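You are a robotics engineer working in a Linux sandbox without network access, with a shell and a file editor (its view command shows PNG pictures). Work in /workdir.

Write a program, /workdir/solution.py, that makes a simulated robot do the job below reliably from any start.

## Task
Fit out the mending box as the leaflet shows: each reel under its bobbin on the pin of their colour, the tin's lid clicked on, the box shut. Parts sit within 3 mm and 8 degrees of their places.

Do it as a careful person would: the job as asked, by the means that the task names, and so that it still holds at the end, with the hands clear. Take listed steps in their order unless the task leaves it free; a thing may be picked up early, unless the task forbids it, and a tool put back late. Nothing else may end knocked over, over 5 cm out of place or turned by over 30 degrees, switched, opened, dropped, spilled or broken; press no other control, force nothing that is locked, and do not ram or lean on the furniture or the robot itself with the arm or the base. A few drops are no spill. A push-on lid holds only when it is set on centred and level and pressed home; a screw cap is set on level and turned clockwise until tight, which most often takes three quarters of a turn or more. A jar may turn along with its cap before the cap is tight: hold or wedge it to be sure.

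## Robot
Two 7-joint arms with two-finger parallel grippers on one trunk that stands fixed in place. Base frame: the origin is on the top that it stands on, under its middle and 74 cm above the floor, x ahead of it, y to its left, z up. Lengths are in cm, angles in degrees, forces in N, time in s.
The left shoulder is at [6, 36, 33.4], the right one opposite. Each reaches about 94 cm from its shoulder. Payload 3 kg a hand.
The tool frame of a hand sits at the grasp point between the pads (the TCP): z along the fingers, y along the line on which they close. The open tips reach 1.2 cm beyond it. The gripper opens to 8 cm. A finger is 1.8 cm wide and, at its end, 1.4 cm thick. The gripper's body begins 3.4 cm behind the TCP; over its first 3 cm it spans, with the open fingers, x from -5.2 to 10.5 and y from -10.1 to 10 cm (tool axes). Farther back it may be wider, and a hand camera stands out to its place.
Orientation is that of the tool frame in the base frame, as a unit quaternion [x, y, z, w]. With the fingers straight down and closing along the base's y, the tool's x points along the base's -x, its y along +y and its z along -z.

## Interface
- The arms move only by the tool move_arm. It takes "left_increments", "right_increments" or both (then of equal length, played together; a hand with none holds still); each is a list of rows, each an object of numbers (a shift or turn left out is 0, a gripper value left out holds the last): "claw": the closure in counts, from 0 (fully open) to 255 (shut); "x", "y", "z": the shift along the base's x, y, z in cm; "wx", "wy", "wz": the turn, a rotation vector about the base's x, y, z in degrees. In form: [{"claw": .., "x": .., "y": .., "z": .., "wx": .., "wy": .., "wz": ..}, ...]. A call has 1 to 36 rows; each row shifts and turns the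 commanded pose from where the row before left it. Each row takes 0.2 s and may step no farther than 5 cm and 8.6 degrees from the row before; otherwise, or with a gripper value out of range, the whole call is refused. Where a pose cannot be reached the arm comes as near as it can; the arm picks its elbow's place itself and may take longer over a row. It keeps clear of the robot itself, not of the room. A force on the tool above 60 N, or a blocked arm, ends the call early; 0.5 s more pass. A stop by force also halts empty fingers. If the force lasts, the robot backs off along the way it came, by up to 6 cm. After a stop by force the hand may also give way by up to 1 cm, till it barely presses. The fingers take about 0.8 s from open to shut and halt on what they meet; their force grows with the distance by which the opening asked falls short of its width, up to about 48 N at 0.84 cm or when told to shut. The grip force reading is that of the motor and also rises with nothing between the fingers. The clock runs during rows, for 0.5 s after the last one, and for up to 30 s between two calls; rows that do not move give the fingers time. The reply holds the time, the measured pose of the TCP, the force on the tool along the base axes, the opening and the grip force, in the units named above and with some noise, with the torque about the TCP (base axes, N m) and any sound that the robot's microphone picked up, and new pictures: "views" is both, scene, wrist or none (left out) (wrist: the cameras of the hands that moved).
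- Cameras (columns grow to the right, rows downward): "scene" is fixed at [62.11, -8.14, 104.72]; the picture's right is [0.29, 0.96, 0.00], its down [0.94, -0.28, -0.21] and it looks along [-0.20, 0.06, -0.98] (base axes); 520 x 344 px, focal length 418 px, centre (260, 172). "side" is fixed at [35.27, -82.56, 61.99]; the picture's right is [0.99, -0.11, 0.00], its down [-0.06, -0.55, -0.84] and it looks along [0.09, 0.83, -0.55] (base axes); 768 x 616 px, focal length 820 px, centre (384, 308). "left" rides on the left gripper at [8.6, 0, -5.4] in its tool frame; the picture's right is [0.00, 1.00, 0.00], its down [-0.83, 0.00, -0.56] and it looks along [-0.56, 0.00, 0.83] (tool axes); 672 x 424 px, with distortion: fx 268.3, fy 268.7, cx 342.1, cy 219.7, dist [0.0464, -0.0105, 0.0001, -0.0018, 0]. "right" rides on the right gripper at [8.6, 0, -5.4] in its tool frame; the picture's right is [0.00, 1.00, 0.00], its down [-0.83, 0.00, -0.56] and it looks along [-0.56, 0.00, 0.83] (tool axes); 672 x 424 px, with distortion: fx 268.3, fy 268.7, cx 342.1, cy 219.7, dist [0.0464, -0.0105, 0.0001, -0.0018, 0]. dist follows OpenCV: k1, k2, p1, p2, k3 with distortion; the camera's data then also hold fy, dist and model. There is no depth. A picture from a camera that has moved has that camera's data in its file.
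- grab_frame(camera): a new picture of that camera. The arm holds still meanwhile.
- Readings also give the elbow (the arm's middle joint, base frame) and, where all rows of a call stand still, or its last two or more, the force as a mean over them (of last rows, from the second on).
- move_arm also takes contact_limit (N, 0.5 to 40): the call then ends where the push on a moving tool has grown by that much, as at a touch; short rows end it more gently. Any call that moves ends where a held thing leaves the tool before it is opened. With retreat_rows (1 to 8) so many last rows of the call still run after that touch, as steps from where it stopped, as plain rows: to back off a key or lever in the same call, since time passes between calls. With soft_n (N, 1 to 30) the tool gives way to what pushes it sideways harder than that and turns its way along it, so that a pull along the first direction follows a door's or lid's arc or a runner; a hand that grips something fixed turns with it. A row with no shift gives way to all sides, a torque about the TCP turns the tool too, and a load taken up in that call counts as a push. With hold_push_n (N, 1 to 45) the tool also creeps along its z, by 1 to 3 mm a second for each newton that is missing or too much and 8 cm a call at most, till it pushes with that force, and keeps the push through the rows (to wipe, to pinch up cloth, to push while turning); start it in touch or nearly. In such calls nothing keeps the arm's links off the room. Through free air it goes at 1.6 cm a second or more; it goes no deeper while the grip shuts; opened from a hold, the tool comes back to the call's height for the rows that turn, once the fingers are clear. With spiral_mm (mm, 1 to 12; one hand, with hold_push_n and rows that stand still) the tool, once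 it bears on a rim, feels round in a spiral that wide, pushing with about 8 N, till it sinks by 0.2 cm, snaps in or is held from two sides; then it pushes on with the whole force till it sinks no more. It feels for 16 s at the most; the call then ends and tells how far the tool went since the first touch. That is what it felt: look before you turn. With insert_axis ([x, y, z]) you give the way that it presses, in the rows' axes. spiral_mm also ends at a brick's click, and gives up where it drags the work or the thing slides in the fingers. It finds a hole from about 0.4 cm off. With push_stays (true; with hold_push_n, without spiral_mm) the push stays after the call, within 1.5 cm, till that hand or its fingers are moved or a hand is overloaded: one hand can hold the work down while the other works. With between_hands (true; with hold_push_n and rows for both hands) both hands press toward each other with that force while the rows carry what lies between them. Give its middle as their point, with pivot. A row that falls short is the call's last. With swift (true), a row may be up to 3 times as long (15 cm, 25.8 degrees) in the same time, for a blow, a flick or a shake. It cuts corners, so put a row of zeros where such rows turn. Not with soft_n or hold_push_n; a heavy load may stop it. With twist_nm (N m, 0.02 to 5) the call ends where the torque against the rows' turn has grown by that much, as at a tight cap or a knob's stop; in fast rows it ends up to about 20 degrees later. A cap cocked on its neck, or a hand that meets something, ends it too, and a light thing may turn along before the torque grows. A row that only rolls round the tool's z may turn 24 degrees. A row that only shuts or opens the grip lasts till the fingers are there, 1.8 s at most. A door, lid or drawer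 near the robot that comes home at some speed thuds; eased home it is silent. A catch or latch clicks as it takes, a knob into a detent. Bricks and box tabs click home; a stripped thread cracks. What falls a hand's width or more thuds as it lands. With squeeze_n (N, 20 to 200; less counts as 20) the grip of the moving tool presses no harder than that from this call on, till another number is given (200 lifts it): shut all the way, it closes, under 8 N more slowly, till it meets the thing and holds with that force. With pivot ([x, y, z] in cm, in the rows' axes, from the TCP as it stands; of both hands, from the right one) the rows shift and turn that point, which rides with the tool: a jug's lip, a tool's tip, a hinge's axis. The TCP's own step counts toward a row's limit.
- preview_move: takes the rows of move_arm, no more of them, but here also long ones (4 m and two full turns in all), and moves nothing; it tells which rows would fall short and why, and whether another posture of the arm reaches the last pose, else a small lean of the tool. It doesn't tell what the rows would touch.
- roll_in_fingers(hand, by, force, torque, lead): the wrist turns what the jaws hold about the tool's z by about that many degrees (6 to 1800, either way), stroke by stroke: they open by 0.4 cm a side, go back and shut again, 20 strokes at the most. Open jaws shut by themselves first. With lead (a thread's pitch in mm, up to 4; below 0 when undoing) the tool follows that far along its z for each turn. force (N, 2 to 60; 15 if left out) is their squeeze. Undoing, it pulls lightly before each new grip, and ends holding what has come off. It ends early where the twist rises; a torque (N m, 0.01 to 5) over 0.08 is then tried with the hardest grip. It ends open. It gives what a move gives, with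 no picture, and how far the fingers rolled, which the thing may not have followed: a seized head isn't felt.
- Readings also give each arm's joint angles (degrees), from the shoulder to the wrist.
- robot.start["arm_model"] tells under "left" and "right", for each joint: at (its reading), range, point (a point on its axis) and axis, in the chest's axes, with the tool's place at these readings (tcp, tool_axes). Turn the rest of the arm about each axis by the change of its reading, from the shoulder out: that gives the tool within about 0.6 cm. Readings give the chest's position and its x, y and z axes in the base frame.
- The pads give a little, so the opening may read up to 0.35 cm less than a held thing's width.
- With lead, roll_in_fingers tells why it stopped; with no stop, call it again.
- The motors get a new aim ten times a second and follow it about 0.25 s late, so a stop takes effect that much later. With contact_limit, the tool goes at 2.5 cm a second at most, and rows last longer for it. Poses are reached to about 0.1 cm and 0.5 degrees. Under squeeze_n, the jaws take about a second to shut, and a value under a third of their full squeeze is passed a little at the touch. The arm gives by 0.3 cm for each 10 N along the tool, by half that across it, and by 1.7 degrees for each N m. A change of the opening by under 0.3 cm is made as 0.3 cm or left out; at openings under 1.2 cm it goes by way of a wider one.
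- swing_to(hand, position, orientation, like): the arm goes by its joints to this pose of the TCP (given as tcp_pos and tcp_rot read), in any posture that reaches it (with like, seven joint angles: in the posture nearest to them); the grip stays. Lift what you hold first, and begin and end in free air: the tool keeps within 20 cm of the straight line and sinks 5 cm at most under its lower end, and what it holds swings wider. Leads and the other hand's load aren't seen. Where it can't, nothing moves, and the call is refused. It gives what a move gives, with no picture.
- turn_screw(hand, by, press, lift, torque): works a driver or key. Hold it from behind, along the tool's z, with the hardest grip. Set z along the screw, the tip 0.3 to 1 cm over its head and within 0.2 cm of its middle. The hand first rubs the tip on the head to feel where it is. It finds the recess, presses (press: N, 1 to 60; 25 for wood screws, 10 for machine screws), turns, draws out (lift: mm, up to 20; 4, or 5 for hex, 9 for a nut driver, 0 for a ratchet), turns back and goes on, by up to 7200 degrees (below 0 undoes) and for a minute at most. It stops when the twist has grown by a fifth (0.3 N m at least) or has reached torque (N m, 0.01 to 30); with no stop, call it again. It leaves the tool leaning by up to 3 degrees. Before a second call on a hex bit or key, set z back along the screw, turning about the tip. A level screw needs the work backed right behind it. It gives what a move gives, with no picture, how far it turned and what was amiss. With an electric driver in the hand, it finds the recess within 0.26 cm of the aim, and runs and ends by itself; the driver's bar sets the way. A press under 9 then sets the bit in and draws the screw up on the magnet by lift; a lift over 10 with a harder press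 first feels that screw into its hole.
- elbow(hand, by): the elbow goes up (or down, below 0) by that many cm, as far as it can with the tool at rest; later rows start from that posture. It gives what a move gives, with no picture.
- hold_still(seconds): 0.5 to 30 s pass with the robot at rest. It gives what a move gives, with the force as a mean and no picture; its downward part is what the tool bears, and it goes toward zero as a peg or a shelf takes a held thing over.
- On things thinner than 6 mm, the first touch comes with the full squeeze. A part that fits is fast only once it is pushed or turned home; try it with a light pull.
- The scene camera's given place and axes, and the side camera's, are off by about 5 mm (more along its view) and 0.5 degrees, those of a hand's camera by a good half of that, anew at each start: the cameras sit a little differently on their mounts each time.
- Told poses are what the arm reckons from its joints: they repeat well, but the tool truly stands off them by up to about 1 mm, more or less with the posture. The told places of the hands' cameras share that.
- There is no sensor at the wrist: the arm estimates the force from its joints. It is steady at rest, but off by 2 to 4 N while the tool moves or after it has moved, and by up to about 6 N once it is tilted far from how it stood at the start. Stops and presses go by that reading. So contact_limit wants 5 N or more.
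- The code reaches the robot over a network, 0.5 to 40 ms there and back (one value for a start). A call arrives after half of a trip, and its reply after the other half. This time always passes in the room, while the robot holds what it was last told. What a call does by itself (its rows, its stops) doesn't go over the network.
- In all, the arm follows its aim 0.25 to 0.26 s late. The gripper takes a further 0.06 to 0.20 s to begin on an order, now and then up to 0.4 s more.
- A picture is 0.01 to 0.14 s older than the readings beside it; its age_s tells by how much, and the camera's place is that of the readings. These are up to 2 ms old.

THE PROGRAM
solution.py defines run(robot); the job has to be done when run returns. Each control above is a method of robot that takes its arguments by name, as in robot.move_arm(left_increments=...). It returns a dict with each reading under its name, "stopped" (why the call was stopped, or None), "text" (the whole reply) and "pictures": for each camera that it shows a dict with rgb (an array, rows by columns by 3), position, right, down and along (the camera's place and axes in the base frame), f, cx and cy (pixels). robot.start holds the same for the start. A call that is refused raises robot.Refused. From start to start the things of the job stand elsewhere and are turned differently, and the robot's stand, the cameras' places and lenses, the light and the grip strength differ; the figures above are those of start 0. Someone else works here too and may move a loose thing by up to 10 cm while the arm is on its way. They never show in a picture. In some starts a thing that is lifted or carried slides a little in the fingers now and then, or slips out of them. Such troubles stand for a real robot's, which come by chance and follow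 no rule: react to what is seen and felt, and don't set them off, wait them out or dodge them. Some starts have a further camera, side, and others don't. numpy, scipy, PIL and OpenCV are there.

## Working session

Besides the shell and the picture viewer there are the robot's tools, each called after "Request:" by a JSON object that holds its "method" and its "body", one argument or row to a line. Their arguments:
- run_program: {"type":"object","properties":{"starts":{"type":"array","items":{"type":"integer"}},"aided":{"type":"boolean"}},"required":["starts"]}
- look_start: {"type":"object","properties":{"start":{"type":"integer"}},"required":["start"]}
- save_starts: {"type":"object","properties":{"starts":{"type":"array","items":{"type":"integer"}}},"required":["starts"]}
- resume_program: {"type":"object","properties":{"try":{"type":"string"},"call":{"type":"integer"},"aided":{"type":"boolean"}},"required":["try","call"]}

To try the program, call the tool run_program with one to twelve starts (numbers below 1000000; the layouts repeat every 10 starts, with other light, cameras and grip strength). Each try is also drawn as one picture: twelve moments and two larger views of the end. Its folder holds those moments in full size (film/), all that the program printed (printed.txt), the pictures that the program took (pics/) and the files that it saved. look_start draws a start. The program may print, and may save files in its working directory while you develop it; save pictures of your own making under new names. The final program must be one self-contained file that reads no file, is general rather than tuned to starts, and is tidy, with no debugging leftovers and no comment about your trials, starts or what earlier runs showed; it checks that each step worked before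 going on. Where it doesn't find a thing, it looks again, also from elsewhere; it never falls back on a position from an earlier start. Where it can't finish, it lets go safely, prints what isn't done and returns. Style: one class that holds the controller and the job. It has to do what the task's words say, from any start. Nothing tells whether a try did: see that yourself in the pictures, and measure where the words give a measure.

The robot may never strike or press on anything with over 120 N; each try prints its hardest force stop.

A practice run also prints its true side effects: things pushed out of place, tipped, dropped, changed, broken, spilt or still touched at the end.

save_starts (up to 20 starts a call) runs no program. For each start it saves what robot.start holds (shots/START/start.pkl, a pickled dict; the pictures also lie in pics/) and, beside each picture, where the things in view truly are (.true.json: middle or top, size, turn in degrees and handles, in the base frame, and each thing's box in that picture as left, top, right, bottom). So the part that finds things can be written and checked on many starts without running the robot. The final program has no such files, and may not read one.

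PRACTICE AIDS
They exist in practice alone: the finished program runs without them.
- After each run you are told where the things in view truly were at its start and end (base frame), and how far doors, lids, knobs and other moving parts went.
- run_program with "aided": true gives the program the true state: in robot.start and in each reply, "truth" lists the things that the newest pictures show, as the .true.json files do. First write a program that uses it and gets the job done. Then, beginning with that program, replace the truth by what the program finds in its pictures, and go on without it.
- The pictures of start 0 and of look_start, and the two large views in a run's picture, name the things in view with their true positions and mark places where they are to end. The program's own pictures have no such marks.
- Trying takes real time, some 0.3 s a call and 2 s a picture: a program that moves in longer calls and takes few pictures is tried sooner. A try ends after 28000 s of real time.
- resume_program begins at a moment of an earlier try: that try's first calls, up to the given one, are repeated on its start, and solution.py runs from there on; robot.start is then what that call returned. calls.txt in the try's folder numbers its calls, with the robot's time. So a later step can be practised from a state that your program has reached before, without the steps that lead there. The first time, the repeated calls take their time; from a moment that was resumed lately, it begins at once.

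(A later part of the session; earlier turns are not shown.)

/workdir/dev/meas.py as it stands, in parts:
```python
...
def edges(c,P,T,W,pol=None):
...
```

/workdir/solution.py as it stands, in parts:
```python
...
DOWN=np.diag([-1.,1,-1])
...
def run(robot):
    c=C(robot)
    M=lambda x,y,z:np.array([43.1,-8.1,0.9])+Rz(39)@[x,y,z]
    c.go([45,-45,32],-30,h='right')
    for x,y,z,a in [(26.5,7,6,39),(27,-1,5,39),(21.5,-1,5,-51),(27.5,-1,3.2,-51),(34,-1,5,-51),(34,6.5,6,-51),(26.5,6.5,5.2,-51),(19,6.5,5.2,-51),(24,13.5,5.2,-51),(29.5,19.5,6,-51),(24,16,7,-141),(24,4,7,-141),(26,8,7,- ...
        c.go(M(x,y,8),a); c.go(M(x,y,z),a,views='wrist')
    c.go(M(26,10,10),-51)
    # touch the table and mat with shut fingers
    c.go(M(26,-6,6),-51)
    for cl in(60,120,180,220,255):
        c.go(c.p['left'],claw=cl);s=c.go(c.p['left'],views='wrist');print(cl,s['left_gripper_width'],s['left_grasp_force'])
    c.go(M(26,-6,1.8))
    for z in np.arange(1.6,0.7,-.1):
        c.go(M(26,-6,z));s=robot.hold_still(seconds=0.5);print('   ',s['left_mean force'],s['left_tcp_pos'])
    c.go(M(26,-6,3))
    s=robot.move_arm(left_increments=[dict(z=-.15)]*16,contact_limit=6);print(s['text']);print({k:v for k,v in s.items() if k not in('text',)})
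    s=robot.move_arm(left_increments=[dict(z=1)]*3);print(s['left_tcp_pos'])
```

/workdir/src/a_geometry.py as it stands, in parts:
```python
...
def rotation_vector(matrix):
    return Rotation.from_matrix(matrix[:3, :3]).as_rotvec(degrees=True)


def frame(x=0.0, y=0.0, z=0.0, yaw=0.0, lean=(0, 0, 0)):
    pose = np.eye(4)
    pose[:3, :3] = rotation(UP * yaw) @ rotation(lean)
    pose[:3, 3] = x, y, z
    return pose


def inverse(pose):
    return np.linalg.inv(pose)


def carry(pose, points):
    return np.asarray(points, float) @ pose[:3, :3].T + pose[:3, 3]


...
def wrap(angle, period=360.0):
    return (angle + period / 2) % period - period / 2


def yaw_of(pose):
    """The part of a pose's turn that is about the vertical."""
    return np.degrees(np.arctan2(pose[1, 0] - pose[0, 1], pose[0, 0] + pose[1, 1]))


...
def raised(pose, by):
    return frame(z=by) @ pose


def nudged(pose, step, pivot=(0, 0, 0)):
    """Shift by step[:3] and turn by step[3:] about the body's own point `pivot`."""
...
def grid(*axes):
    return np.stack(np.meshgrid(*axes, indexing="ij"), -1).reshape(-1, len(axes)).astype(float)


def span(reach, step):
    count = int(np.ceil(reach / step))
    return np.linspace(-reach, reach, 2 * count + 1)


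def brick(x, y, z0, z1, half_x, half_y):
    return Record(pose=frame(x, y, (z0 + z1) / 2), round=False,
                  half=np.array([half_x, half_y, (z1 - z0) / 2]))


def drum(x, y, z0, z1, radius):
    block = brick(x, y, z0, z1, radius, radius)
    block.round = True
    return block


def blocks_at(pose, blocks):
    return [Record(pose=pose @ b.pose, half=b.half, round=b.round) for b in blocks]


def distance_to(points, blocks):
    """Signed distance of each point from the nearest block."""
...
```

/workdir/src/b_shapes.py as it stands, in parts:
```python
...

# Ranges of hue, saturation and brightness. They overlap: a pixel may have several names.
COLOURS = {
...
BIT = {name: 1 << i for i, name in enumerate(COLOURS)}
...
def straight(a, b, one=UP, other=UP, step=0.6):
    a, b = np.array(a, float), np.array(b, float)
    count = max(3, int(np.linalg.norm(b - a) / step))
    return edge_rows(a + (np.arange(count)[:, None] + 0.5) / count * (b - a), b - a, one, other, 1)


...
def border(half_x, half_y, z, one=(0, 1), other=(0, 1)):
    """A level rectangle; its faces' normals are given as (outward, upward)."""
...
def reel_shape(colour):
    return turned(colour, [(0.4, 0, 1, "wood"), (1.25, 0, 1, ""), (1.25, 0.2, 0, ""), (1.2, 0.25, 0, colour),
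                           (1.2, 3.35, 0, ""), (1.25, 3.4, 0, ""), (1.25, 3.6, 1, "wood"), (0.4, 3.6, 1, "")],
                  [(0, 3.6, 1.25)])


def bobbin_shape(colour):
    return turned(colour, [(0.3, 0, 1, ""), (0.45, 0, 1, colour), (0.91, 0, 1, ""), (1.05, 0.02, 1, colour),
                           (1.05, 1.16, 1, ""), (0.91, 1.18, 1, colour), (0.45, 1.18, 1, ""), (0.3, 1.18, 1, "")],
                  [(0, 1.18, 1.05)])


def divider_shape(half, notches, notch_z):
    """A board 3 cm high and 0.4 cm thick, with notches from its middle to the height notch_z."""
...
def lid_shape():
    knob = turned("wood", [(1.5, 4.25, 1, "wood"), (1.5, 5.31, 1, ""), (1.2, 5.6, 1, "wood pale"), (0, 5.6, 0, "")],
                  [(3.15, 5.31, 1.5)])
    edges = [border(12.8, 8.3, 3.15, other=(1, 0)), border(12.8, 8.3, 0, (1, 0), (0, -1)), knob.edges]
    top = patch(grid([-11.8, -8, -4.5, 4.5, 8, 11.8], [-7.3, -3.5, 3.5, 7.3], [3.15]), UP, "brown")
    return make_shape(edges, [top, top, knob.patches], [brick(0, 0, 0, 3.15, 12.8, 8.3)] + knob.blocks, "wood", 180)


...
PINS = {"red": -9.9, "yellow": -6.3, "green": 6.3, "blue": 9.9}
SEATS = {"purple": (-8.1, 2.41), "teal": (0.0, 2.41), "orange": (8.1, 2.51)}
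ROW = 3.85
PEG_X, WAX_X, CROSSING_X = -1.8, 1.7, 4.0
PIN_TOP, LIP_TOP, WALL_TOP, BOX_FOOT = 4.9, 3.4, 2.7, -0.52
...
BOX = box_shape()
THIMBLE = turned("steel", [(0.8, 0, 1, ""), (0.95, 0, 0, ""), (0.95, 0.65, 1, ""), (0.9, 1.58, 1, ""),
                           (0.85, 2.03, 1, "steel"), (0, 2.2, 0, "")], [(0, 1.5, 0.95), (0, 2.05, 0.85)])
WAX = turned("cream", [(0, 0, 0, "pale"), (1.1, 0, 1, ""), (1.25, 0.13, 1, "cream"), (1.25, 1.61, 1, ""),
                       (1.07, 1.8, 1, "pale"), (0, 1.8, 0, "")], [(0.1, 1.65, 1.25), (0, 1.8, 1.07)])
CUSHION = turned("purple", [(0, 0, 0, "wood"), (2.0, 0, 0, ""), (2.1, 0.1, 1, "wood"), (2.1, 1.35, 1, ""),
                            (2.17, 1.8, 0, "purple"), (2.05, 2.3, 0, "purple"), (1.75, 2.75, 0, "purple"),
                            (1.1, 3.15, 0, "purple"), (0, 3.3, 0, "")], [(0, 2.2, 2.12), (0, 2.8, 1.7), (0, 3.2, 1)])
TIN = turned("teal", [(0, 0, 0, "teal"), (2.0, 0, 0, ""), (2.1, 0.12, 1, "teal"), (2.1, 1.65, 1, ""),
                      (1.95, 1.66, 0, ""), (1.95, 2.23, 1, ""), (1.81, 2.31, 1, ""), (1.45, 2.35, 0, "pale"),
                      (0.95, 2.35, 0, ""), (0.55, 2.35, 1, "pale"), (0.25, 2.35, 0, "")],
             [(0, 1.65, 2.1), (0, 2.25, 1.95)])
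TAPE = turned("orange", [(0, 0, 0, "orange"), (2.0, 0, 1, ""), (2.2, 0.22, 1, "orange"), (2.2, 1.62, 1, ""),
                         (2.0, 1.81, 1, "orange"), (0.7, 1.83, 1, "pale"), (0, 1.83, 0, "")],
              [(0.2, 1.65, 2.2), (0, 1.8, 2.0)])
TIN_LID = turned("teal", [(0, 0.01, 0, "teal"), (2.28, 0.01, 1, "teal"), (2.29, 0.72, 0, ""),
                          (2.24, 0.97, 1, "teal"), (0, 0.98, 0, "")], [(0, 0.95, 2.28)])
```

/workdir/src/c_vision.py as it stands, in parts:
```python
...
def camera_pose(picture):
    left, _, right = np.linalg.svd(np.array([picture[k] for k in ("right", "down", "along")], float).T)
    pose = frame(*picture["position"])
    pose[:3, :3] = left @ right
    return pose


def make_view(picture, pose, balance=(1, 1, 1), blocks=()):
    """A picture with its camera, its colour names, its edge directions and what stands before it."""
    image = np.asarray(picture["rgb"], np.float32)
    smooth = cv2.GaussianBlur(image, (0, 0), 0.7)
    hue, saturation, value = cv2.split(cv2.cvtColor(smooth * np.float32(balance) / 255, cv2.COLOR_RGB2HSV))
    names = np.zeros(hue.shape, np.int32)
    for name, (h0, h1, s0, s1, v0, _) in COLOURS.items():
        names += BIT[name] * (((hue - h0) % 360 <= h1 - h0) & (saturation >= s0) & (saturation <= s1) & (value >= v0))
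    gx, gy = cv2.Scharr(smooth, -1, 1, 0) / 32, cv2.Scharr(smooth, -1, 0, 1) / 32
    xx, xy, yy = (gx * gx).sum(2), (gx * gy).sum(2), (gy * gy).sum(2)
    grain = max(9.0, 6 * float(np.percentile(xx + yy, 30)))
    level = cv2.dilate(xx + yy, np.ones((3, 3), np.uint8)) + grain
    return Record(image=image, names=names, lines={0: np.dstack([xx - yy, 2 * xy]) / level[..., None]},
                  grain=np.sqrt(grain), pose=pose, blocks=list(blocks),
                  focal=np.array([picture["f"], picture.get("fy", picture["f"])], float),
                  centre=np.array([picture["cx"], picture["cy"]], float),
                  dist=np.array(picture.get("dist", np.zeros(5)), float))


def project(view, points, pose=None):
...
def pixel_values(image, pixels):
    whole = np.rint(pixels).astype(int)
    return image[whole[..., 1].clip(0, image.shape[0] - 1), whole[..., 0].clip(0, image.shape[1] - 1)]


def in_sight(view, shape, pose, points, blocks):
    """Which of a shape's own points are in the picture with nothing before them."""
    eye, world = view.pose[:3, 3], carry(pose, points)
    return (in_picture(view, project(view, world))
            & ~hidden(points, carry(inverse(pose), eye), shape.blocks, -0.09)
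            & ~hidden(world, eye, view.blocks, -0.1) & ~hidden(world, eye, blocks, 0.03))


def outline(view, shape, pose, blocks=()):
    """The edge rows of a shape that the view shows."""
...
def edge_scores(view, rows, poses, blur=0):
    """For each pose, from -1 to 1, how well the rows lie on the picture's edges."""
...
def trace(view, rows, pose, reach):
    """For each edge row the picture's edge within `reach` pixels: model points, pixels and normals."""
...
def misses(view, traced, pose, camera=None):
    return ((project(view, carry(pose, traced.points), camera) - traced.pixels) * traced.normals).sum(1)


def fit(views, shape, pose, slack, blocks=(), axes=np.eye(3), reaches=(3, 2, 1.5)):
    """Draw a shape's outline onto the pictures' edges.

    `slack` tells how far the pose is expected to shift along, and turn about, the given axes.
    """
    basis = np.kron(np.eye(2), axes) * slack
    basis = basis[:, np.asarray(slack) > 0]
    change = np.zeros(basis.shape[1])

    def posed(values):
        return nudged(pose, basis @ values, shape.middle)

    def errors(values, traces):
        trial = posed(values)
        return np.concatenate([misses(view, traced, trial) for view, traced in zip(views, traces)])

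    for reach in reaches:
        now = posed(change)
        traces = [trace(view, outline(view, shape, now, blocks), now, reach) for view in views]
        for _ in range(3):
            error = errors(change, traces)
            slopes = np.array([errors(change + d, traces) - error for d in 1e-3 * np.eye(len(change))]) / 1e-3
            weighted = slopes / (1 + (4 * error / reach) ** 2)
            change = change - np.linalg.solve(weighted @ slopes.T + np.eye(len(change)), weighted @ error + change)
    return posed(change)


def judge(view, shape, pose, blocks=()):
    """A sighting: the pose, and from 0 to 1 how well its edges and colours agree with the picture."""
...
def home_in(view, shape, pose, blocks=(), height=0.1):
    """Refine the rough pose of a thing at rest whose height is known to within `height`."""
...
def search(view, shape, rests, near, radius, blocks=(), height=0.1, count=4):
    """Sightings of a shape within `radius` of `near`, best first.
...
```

```bash
cd /workdir; python3 - <<'E'
s=open('src/c_vision.py').read()
s=s.replace('''    for name, (h0, h1, s0, s1, v0, _) in COLOURS.items():
        names += BIT[name] * (((hue - h0) % 360 <= h1 - h0) & (saturation >= s0) & (saturation <= s1) & (value >= v0))
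''','''    ground = cv2.medianBlur(np.uint8(255 * value.clip(0, 1)), 101) / 255
    for name, (h0, h1, s0, s1, darkest) in COLOURS.items():
        lit = abs(value - ground) > 0.04 + 0.2 * ground if darkest is None else value >= darkest
        names += BIT[name] * (((hue - h0) % 360 <= h1 - h0) & (saturation >= s0) & (saturation <= s1) & lit)
''')
open('src/c_vision.py','w').write(s)
s=open('src/b_shapes.py').read()
a=s.index('# Ranges of hue');b=s.index('BIT = ')
s=s[:a]+'''# Range of hue, range of saturation and least brightness. A pixel may have several names.
# Steel has no brightness of its own: it only has to stand out from its ground.
COLOURS = {
    "red": (-20, 14, 0.38, 1, 0.12), "orange": (13, 45, 0.4, 1, 0.3), "yellow": (40, 72, 0.45, 1, 0.2),
    "green": (95, 165, 0.25, 1, 0.1), "teal": (163, 203, 0.33, 1, 0.12), "blue": (202, 245, 0.38, 1, 0.12),
    "purple": (275, 352, 0.22, 1, 0.14), "wood": (20, 64, 0.14, 0.72, 0.18), "cream": (25, 85, 0.1, 0.58, 0.25),
    "brown": (2, 42, 0.3, 1, 0.08), "pale": (0, 360, 0, 0.42, 0.45), "steel": (0, 360, 0, 0.3, None),
}
'''+s[b:]
s+='''# The hand's frame is at the grasp point, z up the fingers, x the way that its camera looks.
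FINGER_TIP = 1.2


def finger_blocks(width):
    blocks = []
    for side in (-1, 1):
        shank = brick(0, 0, -1.3, 1.3, 1.15, 0.5)
        shank.pose = frame(0, side * (width / 2 + 1.6), 1.6, lean=(-36 * side, 0, 0))
        blocks += [brick(0, side * (width / 2 + 0.7), -FINGER_TIP, 0.8, 1.2, 0.7), shank]
    return blocks


def finger_points(width):
    """Points on the outsides of the fingers."""
    profile = [(0, -1.2), (0.45, -1.2), (0.9, -1.2), (1.35, -1.2), (1.38, -0.7), (1.4, -0.2), (1.45, 0.2),
               (1.55, 0.6), (1.75, 1.0), (2.0, 1.4), (2.2, 1.8), (2.45, 2.2), (2.6, 2.8), (2.65, 3.4)]
    return np.array([(x, side * (width / 2 + y), z) for y, z in profile for side in (-1, 1) for x in span(0.95, 0.5)])


PALM_POINTS = np.vstack([grid(span(2.4, 0.6), span(10, 0.6), [3.4]), grid([3, 4, 5.2], span(2.4, 0.8), [4]),
                         grid([-3.2, 3.2], span(10.4, 2), [6, 10]), grid([-10.5, -9.2, -8, -6.8], span(2.2, 1.1), [4.2]),
                         grid([-12.2], span(2.2, 1.1), [7, 9])])
# The lines between the black pads and the white fingers, with the hand fully open.
PAD_LINES = np.vstack([straight(a, b, step=0.1) for y in (-4.77, 4.77) for a, b in
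                       (((-1.139, y, 0.5), (-1.139, y, -0.6)), ((-1.0, y, 0.669), (0.7, y, 0.669)))])


def kit():
    """The things to fit, in the leaflet's order.

    home: its pose in the box. grip: the grasp point in its own frame. across: the
    hand's yaw in that frame, where it matters. entry: how far above its home it
    first meets what guides it.
    """
    def thing(name, shape, home, grip, width, entry, across=0):
        return Record(name=name, shape=shape, home=home, grip=grip, width=width, entry=entry,
                      across=across, pose=None, done=False)

    short = divider_shape(7.45, [0], 0)
    things = [thing("long divider", divider_shape(11.95, [-CROSSING_X, CROSSING_X], 3), frame(), (0, 0, 2.6), 0.4, 3.4)]
    things += [thing(f"{side} short divider", short, frame(x, yaw=90), (-1.7, 0, 2.6), 0.4, 3.4)
               for side, x in (("left", -CROSSING_X), ("right", CROSSING_X))]
    things += [thing(f"{colour} reel", reel_shape(colour), frame(x, ROW, 0.02), (0, 0, 3.0), 2.5, PIN_TOP)
               for colour, x in PINS.items()]
    things += [thing(f"{colour} bobbin", bobbin_shape(colour), frame(x, ROW, 3.62), (0, 0, 1.35), 2.1, PIN_TOP - 3.6)
               for colour, x in PINS.items()]
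    return things + [
        thing("thimble", THIMBLE, frame(PEG_X, ROW), (0, 0, 1.85), 1.85, 1.4),
        thing("wax cake", WAX, frame(WAX_X, ROW, 0.02), (0, 0, 1.9), 2.5, 0.5),
        thing("pincushion", CUSHION, frame(SEATS["purple"][0], -ROW, 0.02), (0, 0, 1.9), 4.3, 0.5),
        thing("button tin", TIN, frame(SEATS["teal"][0], -ROW, 0.02), (0, 0, 1.9), 4.2, 0.5),
        thing("tape measure", TAPE, frame(SEATS["orange"][0], -ROW, 0.02), (0, 0, 1.9), 4.4, 0.5),
        thing("tin's lid", TIN_LID, frame(SEATS["teal"][0], -ROW, 1.55), (0, 0, 1.35), 4.57, 0.85),
        thing("box's lid", lid_shape(), frame(z=WALL_TOP), (0, 0, 4.75), 3.0, LIP_TOP - WALL_TOP, across=90)]


'''
open('src/b_shapes.py','w').write(s)
E
cat > src/d_job.py <<'E'
# --------------------------------------------------------------------- job

SURE = 0.33
LEVEL = (1, 1, 0.1, 0, 0, 5)


class MendingBox:
    """Drives the left arm through the leaflet's steps; the right arm keeps out of the way."""

    def __init__(self, robot):
        self.robot = robot
        self.reply = robot.start
        self.hand = self.aim = self.read_pose("left")
        self.told_mount = inverse(self.hand) @ camera_pose(robot.start["pictures"]["left"])
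        self.mount = self.told_mount
        self.shoulders = {side: np.array(robot.start["arm_model"][side]["point"][0]) for side in ("left", "right")}
        self.balance = np.ones(3)
        self.things = kit()
        self.box = self.mat = None
        self.room = []
        self.held = self.in_hand = None

    # ---- the arm

    def read_pose(self, side):
        pose = frame(*self.reply[f"{side}_tcp_pos"])
        pose[:3, :3] = Rotation.from_quat(self.reply[f"{side}_tcp_rot"]).as_matrix()
        return pose @ FINGERS_DOWN

    @property
    def width(self):
        return self.reply["left_gripper_width"]

    def bearing(self, pose):
        """The hand's yaw at this place with its last joint in the middle of its range."""
        way = pose[:2, 3] - self.shoulders["left"][:2]
        return np.degrees(np.arctan2(way[1], way[0])) + np.mean(self.robot.start["arm_model"]["left"]["range"][6])

    def wrist_turn(self, pose):
        return wrap(yaw_of(pose) - self.bearing(pose))

    def path(self, start, end, step):
        """Poses along a straight line, eased at both ends, turning the way that the wrist allows."""
        ends = []
        for pose in (start, end):
            yaw = self.bearing(pose) + self.wrist_turn(pose)
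            ends.append(np.r_[pose[:3, 3], yaw, rotation_vector(frame(yaw=-yaw) @ pose)])
        change = ends[1] - ends[0]
        rows = max(np.linalg.norm(change[:3]) / step, (abs(change[3]) + np.linalg.norm(change[4:])) / 8.4)
        pace = np.ones(max(1, int(np.ceil(rows))))
        if step > 1 and rows > 0.5:
            pace = np.r_[0.5, pace[1:], 0.5]
        states = ends[0] + np.outer(np.cumsum(pace) / pace.sum(), change)
        return [frame(*state[:4], lean=state[4:]) for state in states]

    @staticmethod
    def rows_along(poses):
        steps = [np.r_[b[:3, 3] - a[:3, 3], rotation_vector(b @ inverse(a))] for a, b in zip(poses, poses[1:])]
        return [dict(zip(("x", "y", "z", "wx", "wy", "wz"), map(float, step))) for step in steps]

    def play(self, rows, **options):
        """Run rows on the left arm; tells whether they ran to their end."""
        for first in range(0, len(rows), 36):
            self.reply = self.robot.move_arm(left_increments=rows[first:first + 36], **options)
            self.hand = self.read_pose("left")
            note(self, options)  #DBG
            if self.reply["stopped"]:
                self.aim = self.hand
                return False
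        return True

    @staticmethod
    def claw(width):
        return int(round(255 * (1 - np.clip(width / 8, 0, 1))))

    def follow(self, poses, width=None, **options):
        rows = self.rows_along([self.aim] + poses)
        if width is not None:
            rows[0]["claw"] = self.claw(width)
        self.aim = poses[-1]
        return self.play(rows, **options)

    def move(self, pose, step=3.5, **options):
        return self.follow(self.path(self.aim, pose, step), **options)

    def settle(self, pose):
        """Go to a nearby pose in free air and take out what the arm falls short of it."""
        for _ in range(4):
            if (np.linalg.norm(pose[:3, 3] - self.hand[:3, 3]) < 0.025
                    and np.linalg.norm(rotation_vector(pose @ inverse(self.hand))) < 0.2):
                break
            self.aim = self.hand
            self.move(pose, 1.0)
        self.aim = self.hand

    def open_to(self, width):
        self.play([{"claw": self.claw(width)}, {"z": 0.0}])

    def grip(self, force):
        self.play([{"claw": 255}, {"z": 0.0}, {"z": 0.0}], squeeze_n=force)

    def carried_points(self):
        points = [PALM_POINTS, finger_points(self.width)]
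        if self.held:
            points.append(carry(self.in_hand, self.held.shape.edges[:, :3]))
        return np.vstack(points)

    def cruising_height(self, pose):
        """The height at which a hand turned like this, and its load, clear everything on the mat."""
        return self.mat[2, 3] + 6.2 - (self.carried_points() @ pose[2, :3]).min()

    def above(self, pose):
        return raised(pose, max(0, self.cruising_height(pose) - pose[2, 3]))

    def travel(self, *stops, width=None):
        """Rise, and pass over the things to above the last stop, giving the leaflet a wide berth."""
        corner = self.above(self.aim)
        poses = self.path(self.aim, corner, 1.5) if corner[2, 3] > self.aim[2, 3] + 0.1 else []
        points = self.carried_points()[::3]
        for stop in stops:
            stop = self.above(stop)
            for pose in self.path(corner, stop, 3.0)[:-1]:
                depth = 0.5 - distance_to(carry(pose, points), self.room[:1]).min()
                poses.append(frame(*(-1.15 * max(depth, 0) * self.mat[:3, 1])) @ pose)
            poses.append(stop)
            corner = stop
        poses = [p for a, b in zip([self.aim] + poses, poses)
                 for p in (self.path(a, b, 3) if np.linalg.norm(b[:3, 3] - a[:3, 3]) > 4.5 else [b])]
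        return self.follow(poses + poses[-1:], width)

    # ---- looking

    def look(self):
        """A picture from the hand's camera, which also gives the hand's pose more finely."""
        self.reply = {**self.reply, **self.robot.grab_frame(camera="left")}
        picture = self.reply["pictures"]["left"]
        self.hand = camera_pose(picture) @ inverse(self.told_mount)
        view = make_view(picture, self.hand @ self.mount, self.balance, blocks_at(self.hand, finger_blocks(self.width)))
        view.hand = self.hand
        keep(self, view)  #DBG
        return view

    def blocks(self, but=None, box=True):
        """The space taken by all that has been found."""
        blocks = blocks_at(self.box, BOX.blocks) if box else []
        for thing in self.things:
            if thing is not but and thing.pose is not None:
                blocks += blocks_at(self.hand @ self.in_hand if thing is self.held else thing.pose, thing.shape.blocks)
        return blocks

    def find_box(self, view, near, radius, height):
        rests = [frame(z=near[2], yaw=yaw) for yaw in range(0, 360, 4)]
        sightings = search(view, BOX, rests, near, radius, self.blocks(box=False), height, count=2)
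        log("box", sightings[:1])  #DBG
        if sightings and sightings[0].score > 0.25:
            self.box = sightings[0].pose
            return True
        return False

    def track_box(self, view):
        blocks = self.blocks(box=False)
        sighting = judge(view, BOX, fit([view], BOX, self.box, LEVEL, blocks), blocks)
        if sighting.edges < 0.45:
            sighting = home_in(view, BOX, self.box, blocks)
        log("  track box", [sighting], self.box)  #DBG
        if sighting.edges > 0.35:
            self.box = sighting.pose
            return True
        return self.find_box(view, self.box[:3, 3], 14, 0.1)

    def park_right_arm(self):
        start = self.read_pose("right")
        end = self.shoulders["right"] + [39, -12, 34]
        count = int(np.linalg.norm(end - start[:3, 3]) / 3) + 5
        poses = [frame(*(start[:3, 3] + t * (end - start[:3, 3])), yaw=-30 * t) for t in np.linspace(0, 1, count)]
        self.robot.move_arm(right_increments=self.rows_along(poses))

    def get_bearings(self):
        self.park_right_arm()
        picture = self.robot.grab_frame(camera="scene")["pictures"]["scene"]
        if not self.find_box(make_view(picture, camera_pose(picture)), np.array([45.0, 0, 1]), 55, 0.1):
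            raise RuntimeError("the box was not found")
        self.lay_out_room()
        self.calibrate()
        self.lay_out_room()

    def lay_out_room(self):
        """The mat's frame, and what the hand has to keep clear of: the leaflet and the robot's feet."""
        self.mat = self.box @ frame(z=BOX_FOOT)
        leaflet = blocks_at(self.mat @ frame(-3, 12, lean=(-29, 0, 0)), [brick(0, 10, -5, 33, 32, 10)])
        self.room = leaflet + [drum(0, 0, 0, 60, 9), drum(*self.shoulders["right"][:2], 0, 45, 10)]

    def calibrate(self):
        """Find how the camera sits on the hand from views of the box from all round, and of the fingers."""
        views, traces, pads = [], [], []
        for turn, height in ((50, 20), (120, 13), (35, 11), (-50, 13), (-130, 11)):
            spot = self.box @ frame(0, -1, height)
            self.travel(frame(*spot[:3, 3], self.bearing(spot) + turn), width=8)
            view = self.look()
            if not self.find_box(view, self.box[:3, 3], 14, 0.5 if views else 1.2):
                continue
            pose = fit([view], BOX, self.box, (1, 1, 1, 1, 1, 1))
            rough = fit([Record(**{**vars(view), "blocks": []})], Record(edges=PAD_LINES, blocks=[], middle=np.zeros(3)),
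                        self.find_pads(view), (1, 1, 1, 0, 0, 0))
            views.append(view)
            traces.append(trace(view, outline(view, BOX, pose), pose, 1.5))
            pads.append(trace(view, PAD_LINES, rough, 1.5))

        def errors(values):
            mount = nudged(self.told_mount, values[:6])
            box = nudged(self.box, np.r_[values[6:9], 0, 0, values[9]])
            wobbles = values[10:].reshape(-1, 6)
            parts = []
            for view, traced, pad, wobble in zip(views, traces, pads, wobbles):
                parts += [misses(view, traced, box, nudged(view.hand, wobble) @ mount),
                          misses(view, pad, np.eye(4), mount)]
            parts = np.concatenate(parts)
            return np.r_[parts / (1 + (parts / 0.3) ** 2) ** 0.25, (wobbles * [30, 30, 30, 12, 12, 12]).ravel(), values[:6]]

        values = least_squares(errors, np.zeros(10 + 6 * len(views))).x
        self.mount = nudged(self.told_mount, values[:6])
        self.box = nudged(self.box, np.r_[values[6:9], 0, 0, values[9]])
        log("mount", values[:6].round(3).tolist(), "wobble", abs(values[10:].reshape(-1, 6)).max(0).round(3).tolist(), self.box[:3, 3], yaw_of(self.box), [len(p.points) for p in pads])  #DBG
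        rim = carry(self.box, border(14.5, 9.6, BOX_FOOT)[:, :3])
        grey = np.median(np.vstack([pixel_values(v.image, project(v, rim))[in_sight(v, BOX, self.box, carry(inverse(self.box), rim), [])]
                                    for v in views]), axis=0)
        self.balance = np.clip(grey.mean() / grey * [0.97, 1, 1.03], 0.85, 1.18)
        log("balance", grey, self.balance)  #DBG

    def find_pads(self, view):
        poses = np.array([view.hand @ frame(*shift) for shift in grid(*[span(0.6, 0.06)] * 3)])
        return poses[edge_scores(view, PAD_LINES, poses, 1).argmax()]

    def rests(self, thing):
        z = self.mat[2, 3]
        if thing.shape.symmetry:
            return [frame(z=z, yaw=yaw_of(self.mat) + yaw) for yaw in (0, 90)]
        return [frame(z=z)]

    def spot(self, view, thing, near, radius):
        """Search the view for a thing; tells whether it was found."""
        blocks = self.blocks(but=thing)
        for sighting in search(view, thing.shape, self.rests(thing), near, radius, blocks, count=6):
            if sighting.score > SURE and distance_to(carry(sighting.pose, thing.shape.middle), blocks) > 0.2:
                log("  spot " + thing.name, [sighting], self.mat)  #DBG
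                thing.pose = sighting.pose
                return True
        return False

    def survey(self):
        for x in (-20, 2, 26):
            self.travel(self.mat @ frame(x, 1, 20, -90))
            view = self.look()
            for thing in sorted(self.things, key=lambda t: -t.shape.half.max()):
                if thing.pose is None:
                    self.spot(view, thing, carry(self.mat, (x, -6, 0)), 19)

    def locate(self, view, thing):
        blocks = self.blocks(but=thing)
        sighting = home_in(view, thing.shape, thing.pose, blocks)
        log("  locate", [sighting], thing.pose)  #DBG
        if sighting.score > SURE:
            thing.pose = sighting.pose
            return True
        return self.spot(view, thing, thing.pose[:3, 3], 14)

    # ---- taking and setting down

    def merit(self, pose, width, blocks):
        """How good a pose of the hand is: room round the fingers and the palm, and play in the wrist."""
        near = [b for b in blocks if distance_to(pose[:3, 3], [b]) < 14]
        fingers = distance_to(carry(pose, finger_points(width)[20:]), near).min()
        palm = distance_to(carry(pose, PALM_POINTS), near).min()
        room = distance_to(carry(pose, PALM_POINTS), self.room).min()
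        turn = abs(self.wrist_turn(pose))
        return 4 * min(fingers, 0.8) + 2 * min(palm, 0.3) + min(room, 1) - 0.002 * turn - 0.2 * max(turn - 140, 0)

    def plan_grasp(self, thing, width):
        blocks = self.blocks(but=thing)
        if thing.shape.symmetry:
            options = [thing.pose @ frame(yaw=flip) @ frame(*thing.grip, thing.across) for flip in (0, 180)]
        else:
            options = [frame(*carry(thing.pose, thing.grip), yaw) for yaw in range(0, 360, 10)]
        return max(options, key=lambda pose: self.merit(pose, width, blocks))

    def pick(self, thing):
        width = thing.width + 1.4
        for _ in range(4):
            grasp = self.plan_grasp(thing, width)
            self.travel(grasp, width=width)
            before, high = thing.pose, self.look()
            if not self.locate(high, thing):
                raise RuntimeError("it was not found")
            if np.abs(thing.pose - before).max() < 0.6:
                break
        grasp = thing.pose @ inverse(before) @ grasp
        self.aim = self.hand
        self.follow(self.path(self.aim, self.above(grasp), 1) + self.path(self.above(grasp), grasp, 0.5), contact_limit=10)
        before = thing.pose
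        low = self.look()
        blocks = self.blocks(but=thing)
        turns = 5 * bool(thing.shape.symmetry)
        thing.pose = fit([high, low], thing.shape, before, (0.3, 0.3, 0.05, 0, 0, turns), blocks)
        log("  low", [judge(low, thing.shape, thing.pose, blocks)], before)  #DBG
        self.settle(thing.pose @ inverse(before) @ grasp)
        self.in_hand = inverse(self.hand) @ thing.pose
        self.grip(48 if thing.shape.symmetry else 25)
        self.held = thing
        self.in_hand[1, 3] = 0
        log("  gripped", self.width, self.reply["left_grasp_force"], self.in_hand[:3, 3])  #DBG
        self.see_in_hand(self.look())
        self.move(raised(self.aim, 1.2), 0.6)

    def see_in_hand(self, view):
        thing = self.held
        turns = 2 * bool(thing.shape.symmetry)
        pose = fit([view], thing.shape, view.hand @ self.in_hand, (0.1, 0.1, 0.03, 0.3, 1, turns), axes=view.hand[:3, :3])
        sighting = judge(view, thing.shape, pose)
        self.in_hand = inverse(view.hand) @ pose
        log("  in hand", [sighting], view.hand)  #DBG

    def goal(self, thing, yaw):
        """The hand's pose, turned about as told in the box, with which the held thing is at its home."""
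        home = self.box @ thing.home
        spin = yaw_of(self.box) + yaw - yaw_of(home @ inverse(self.in_hand))
        if thing.shape.symmetry:
            spin = 180 * round(spin / 180)
        return home @ frame(yaw=spin) @ inverse(self.in_hand)

    def place(self, thing):
        width = thing.width + 0.4
        blocks = self.blocks(but=thing)
        yaw = max(range(0, 360, 5), key=lambda a: self.merit(self.goal(thing, a), width, blocks))
        goal = self.goal(thing, yaw)
        log("  place yaw", yaw, self.wrist_turn(goal), self.merit(goal, width, blocks))  #DBG
        stops = [goal]
        if thing.shape.symmetry:
            clearing = carry(self.mat, (0, -8, 0))
            stops = [frame(*clearing, yaw_of(self.aim)), frame(*clearing, yaw_of(goal)), goal]
        self.travel(*stops)
        for attempt in range(5):
            view = self.look()
            self.see_in_hand(view)
            if thing.name != "box's lid":
                self.track_box(view)
            goal = self.goal(thing, yaw)
            height = self.hand[2, 3] - goal[2, 3]
            if height > thing.entry + 1.2:
                self.settle(raised(goal, height))
                self.move(raised(goal, thing.entry + 0.35), 0.5, contact_limit=10)
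                continue
            self.settle(raised(goal, thing.entry + 0.3))
            self.move(raised(goal, -0.12), 0.2, contact_limit=8)
            log("  inserted", (inverse(goal) @ self.hand)[:3, 3], self.reply["left_ft_force"], self.width)  #DBG
            if self.hand[2, 3] - goal[2, 3] < 0.15 or (thing.name == "tin's lid" and attempt > 0):
                break
            self.move(raised(goal, thing.entry + 0.35), 0.5)
        self.see_in_hand(self.look())
        self.open_to(width)
        self.held = None
        thing.pose = self.box @ thing.home
        self.move(self.above(self.aim), 1.0)
        if thing.name == "tin's lid":
            self.look()
            self.grip(30)
            top = frame(*carry(thing.pose, (0, 0, thing.shape.height + FINGER_TIP)), yaw_of(self.aim))
            self.move(raised(top, 1.0), 1.0)
            self.settle(raised(top, 1.0))
            self.move(raised(top, -0.3), 0.2, contact_limit=8)
            for _ in range(7):
                self.move(raised(self.aim, -0.2), 0.1)
                log("  press", (inverse(top) @ self.hand)[:3, 3], self.reply["left_ft_force"])  #DBG
            self.move(self.above(self.aim), 1.0, width=7)
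        self.open_to(7)
        view = self.look()
        if thing.name != "box's lid":
            self.track_box(view)
        blocks = self.blocks(but=thing)
        pose = fit([view], thing.shape, self.box @ thing.home, (0.3, 0.3, 0.3, 2, 2, 2 * bool(thing.shape.symmetry)), blocks)
        log("  result", [judge(view, thing.shape, pose, blocks)], self.box @ thing.home)  #DBG
        thing.done = True

    def run(self):
        self.get_bearings()
        self.survey()
        for thing in self.things:
            log("==", thing.name, self.reply["clock"])  #DBG
            try:
                if thing.pose is None:
                    raise RuntimeError("it was not found")
                self.pick(thing)
                self.place(thing)
            except RuntimeError as trouble:
                print(f"{thing.name}: {trouble}")


def run(robot):
    MendingBox(robot).run()
E
cat > dev/debug_tail.py <<'E'


import pickle, time
_LOG = open("log.txt", "w")
_KEPT = []
_T0 = time.time()
np.set_printoptions(precision=2, suppress=True, linewidth=200)
_PLAIN = set()


def log(*parts):
    out, parts = [], list(parts)
    while parts:
        p = parts.pop(0)
        if isinstance(p, list) and p and isinstance(p[0], Record):
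            ref = parts.pop(0) if parts and getattr(parts[0], "shape", None) == (4, 4) else np.eye(4)
            for s in p:
                d = inverse(ref) @ s.pose
                out.append(f"e{s.edges:.2f} c{s.colours:.2f} {d[:3, 3]} yaw {yaw_of(d):.1f} axis {np.degrees(np.arcsin(d[:2, 2].clip(-1, 1))).round(1)}{' DOWN' * bool(d[2, 2] < -.5)}")
        else:
            out.append(f"{p:.2f}" if isinstance(p, float) else str(p))
    print(f"[v{len(_KEPT) - 1}]", *out, file=_LOG, flush=True)


def note(job, options):
    extra = {k: v for k, v in job.reply.items() if k not in job.robot.start and "allow a turn" not in k and "mean force" not in k and k != "truth"}
    if extra:
        log("  NOTE", job.reply["clock"], {k: str(v)[:70] for k, v in extra.items()}, job.reply["left_ft_force"])
    elif not options and np.linalg.norm(job.aim[:3, 3] - job.hand[:3, 3]) > 0.5:
        log("  SHORT", job.reply["clock"], job.aim[:3, 3] - job.hand[:3, 3], job.reply["left_joint angles"])


def keep(job, view):
    _KEPT.append(dict(hand=view.hand, pose=view.pose, width=job.width, box=job.box, mat=job.mat, balance=job.balance,
                      mount=job.mount, told_mount=job.told_mount, joints=job.reply["left_joint angles"],
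                      clock=job.reply["clock"], held=job.held and job.held.name, wall=time.time() - _T0,
                      in_hand=None if job.in_hand is None else job.in_hand.copy(),
                      poses={t.name: t.pose for t in job.things}, done=[t.name for t in job.things if t.done]))
    pickle.dump(_KEPT, open("kept.pkl", "wb"))
E
cat > dev/build.py <<'E'
import os,sys
src=''.join(open('/workdir/src/'+f).read() for f in sorted(os.listdir('/workdir/src')) if f.endswith('.py'))
if 'final' in sys.argv: src=''.join(l for l in src.splitlines(True) if '#DBG' not in l)
else:
    src+=open('/workdir/dev/debug_tail.py').read()
    for extra in sys.argv[1:]: src+=open(extra).read()
compile(src,'solution.py','exec');open('/workdir/solution.py','w').write(src)
E
python3 dev/build.py
```

```text
(no output)
```

Request:
{"method": "run_program", "body": {
  "starts": [0]
}}

```text
start 0: the program ran to its end; ended at 661 s after 592 calls; force stops 0; side effects: mb lid is still touched; picture: runs/004_start0/film.png
truly, at the start (base frame, cm): long divider middle [43.1, -8.1, 2.4], turned 39.0 degrees; short divider middle [41.0, -16.9, 2.4], turned 39.0 degrees; short divider middle [55.3, -5.3, 2.4], turned 39.0 degrees; red cotton reel middle [53.7, 25.6, 2.7], turned 39.0 degrees; red wound bobbin middle [53.0, 17.4, 1.5], turned 39.0 degrees; yellow cotton reel middle [44.8, 18.4, 2.7], turned 39.0 degrees; yellow wound bobbin middle [61.9, 24.5, 1.5], turned 39.0 degrees; green cotton reel middle [58.1, 29.2, 2.7], turned 39.0 degrees; green wound bobbin middle [48.6, 13.8, 1.5], turned 39.0 degrees; blue cotton reel middle [49.3, 22.0, 2.7], turned 39.0 degrees; blue wound bobbin middle [57.5, 20.9, 1.5], turned 39.0 degrees; pincushion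 middle [65.4, 18.4, 2.6], turned 39.0 degrees; round tape measure middle [53.8, 9.0, 1.8], turned 39.0 degrees; thread wax cake middle [70.2, 12.6, 1.8], turned 39.0 degrees; button tin middle [59.6, 13.7, 2.0], turned 39.0 degrees; thimble middle [60.5, 4.7, 2.0], turned 39.0 degrees
truly, at the end (base frame, cm): long divider middle [33.7, 8.6, 5.0], turned 88.0 degrees; short divider middle [41.8, 3.4, 2.9], turned -66.0 degrees; short divider middle [55.3, -5.3, 2.4], turned 39.0 degrees; red cotton reel middle [27.5, 1.2, 3.2], turned -36.0 degrees; red wound bobbin middle [27.6, 1.3, 5.9], turned -24.0 degrees; yellow cotton reel middle [30.8, 2.7, 3.2], turned 99.0 degrees; yellow wound bobbin middle [30.8, 2.7, 5.6], turned -11.0 degrees; green cotton reel middle [42.3, 7.8, 3.2], turned -67.0 degrees; green wound bobbin middle [42.3, 7.9, 5.6], turned -47.0 degrees; blue cotton reel middle [45.6, 9.3, 3.2], turned 83.0 degrees; blue wound bobbin middle [45.6, 9.3, 5.6], turned -64.0 degrees; pincushion middle [65.5, 18.4, 2.6], turned 39.0 degrees; round tape measure middle [47.0, 1.6, 2.3], turned 8.0 degrees; thread wax cake middle [38.0, 6.0, 2.3], turned -44.0 degrees; button tin middle [39.7, -1.7, 2.5], turned 4.0 degrees; thimble middle [37.8, 8.4, 2.3], turned 98.0 degrees
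pincushion: it was not found
```

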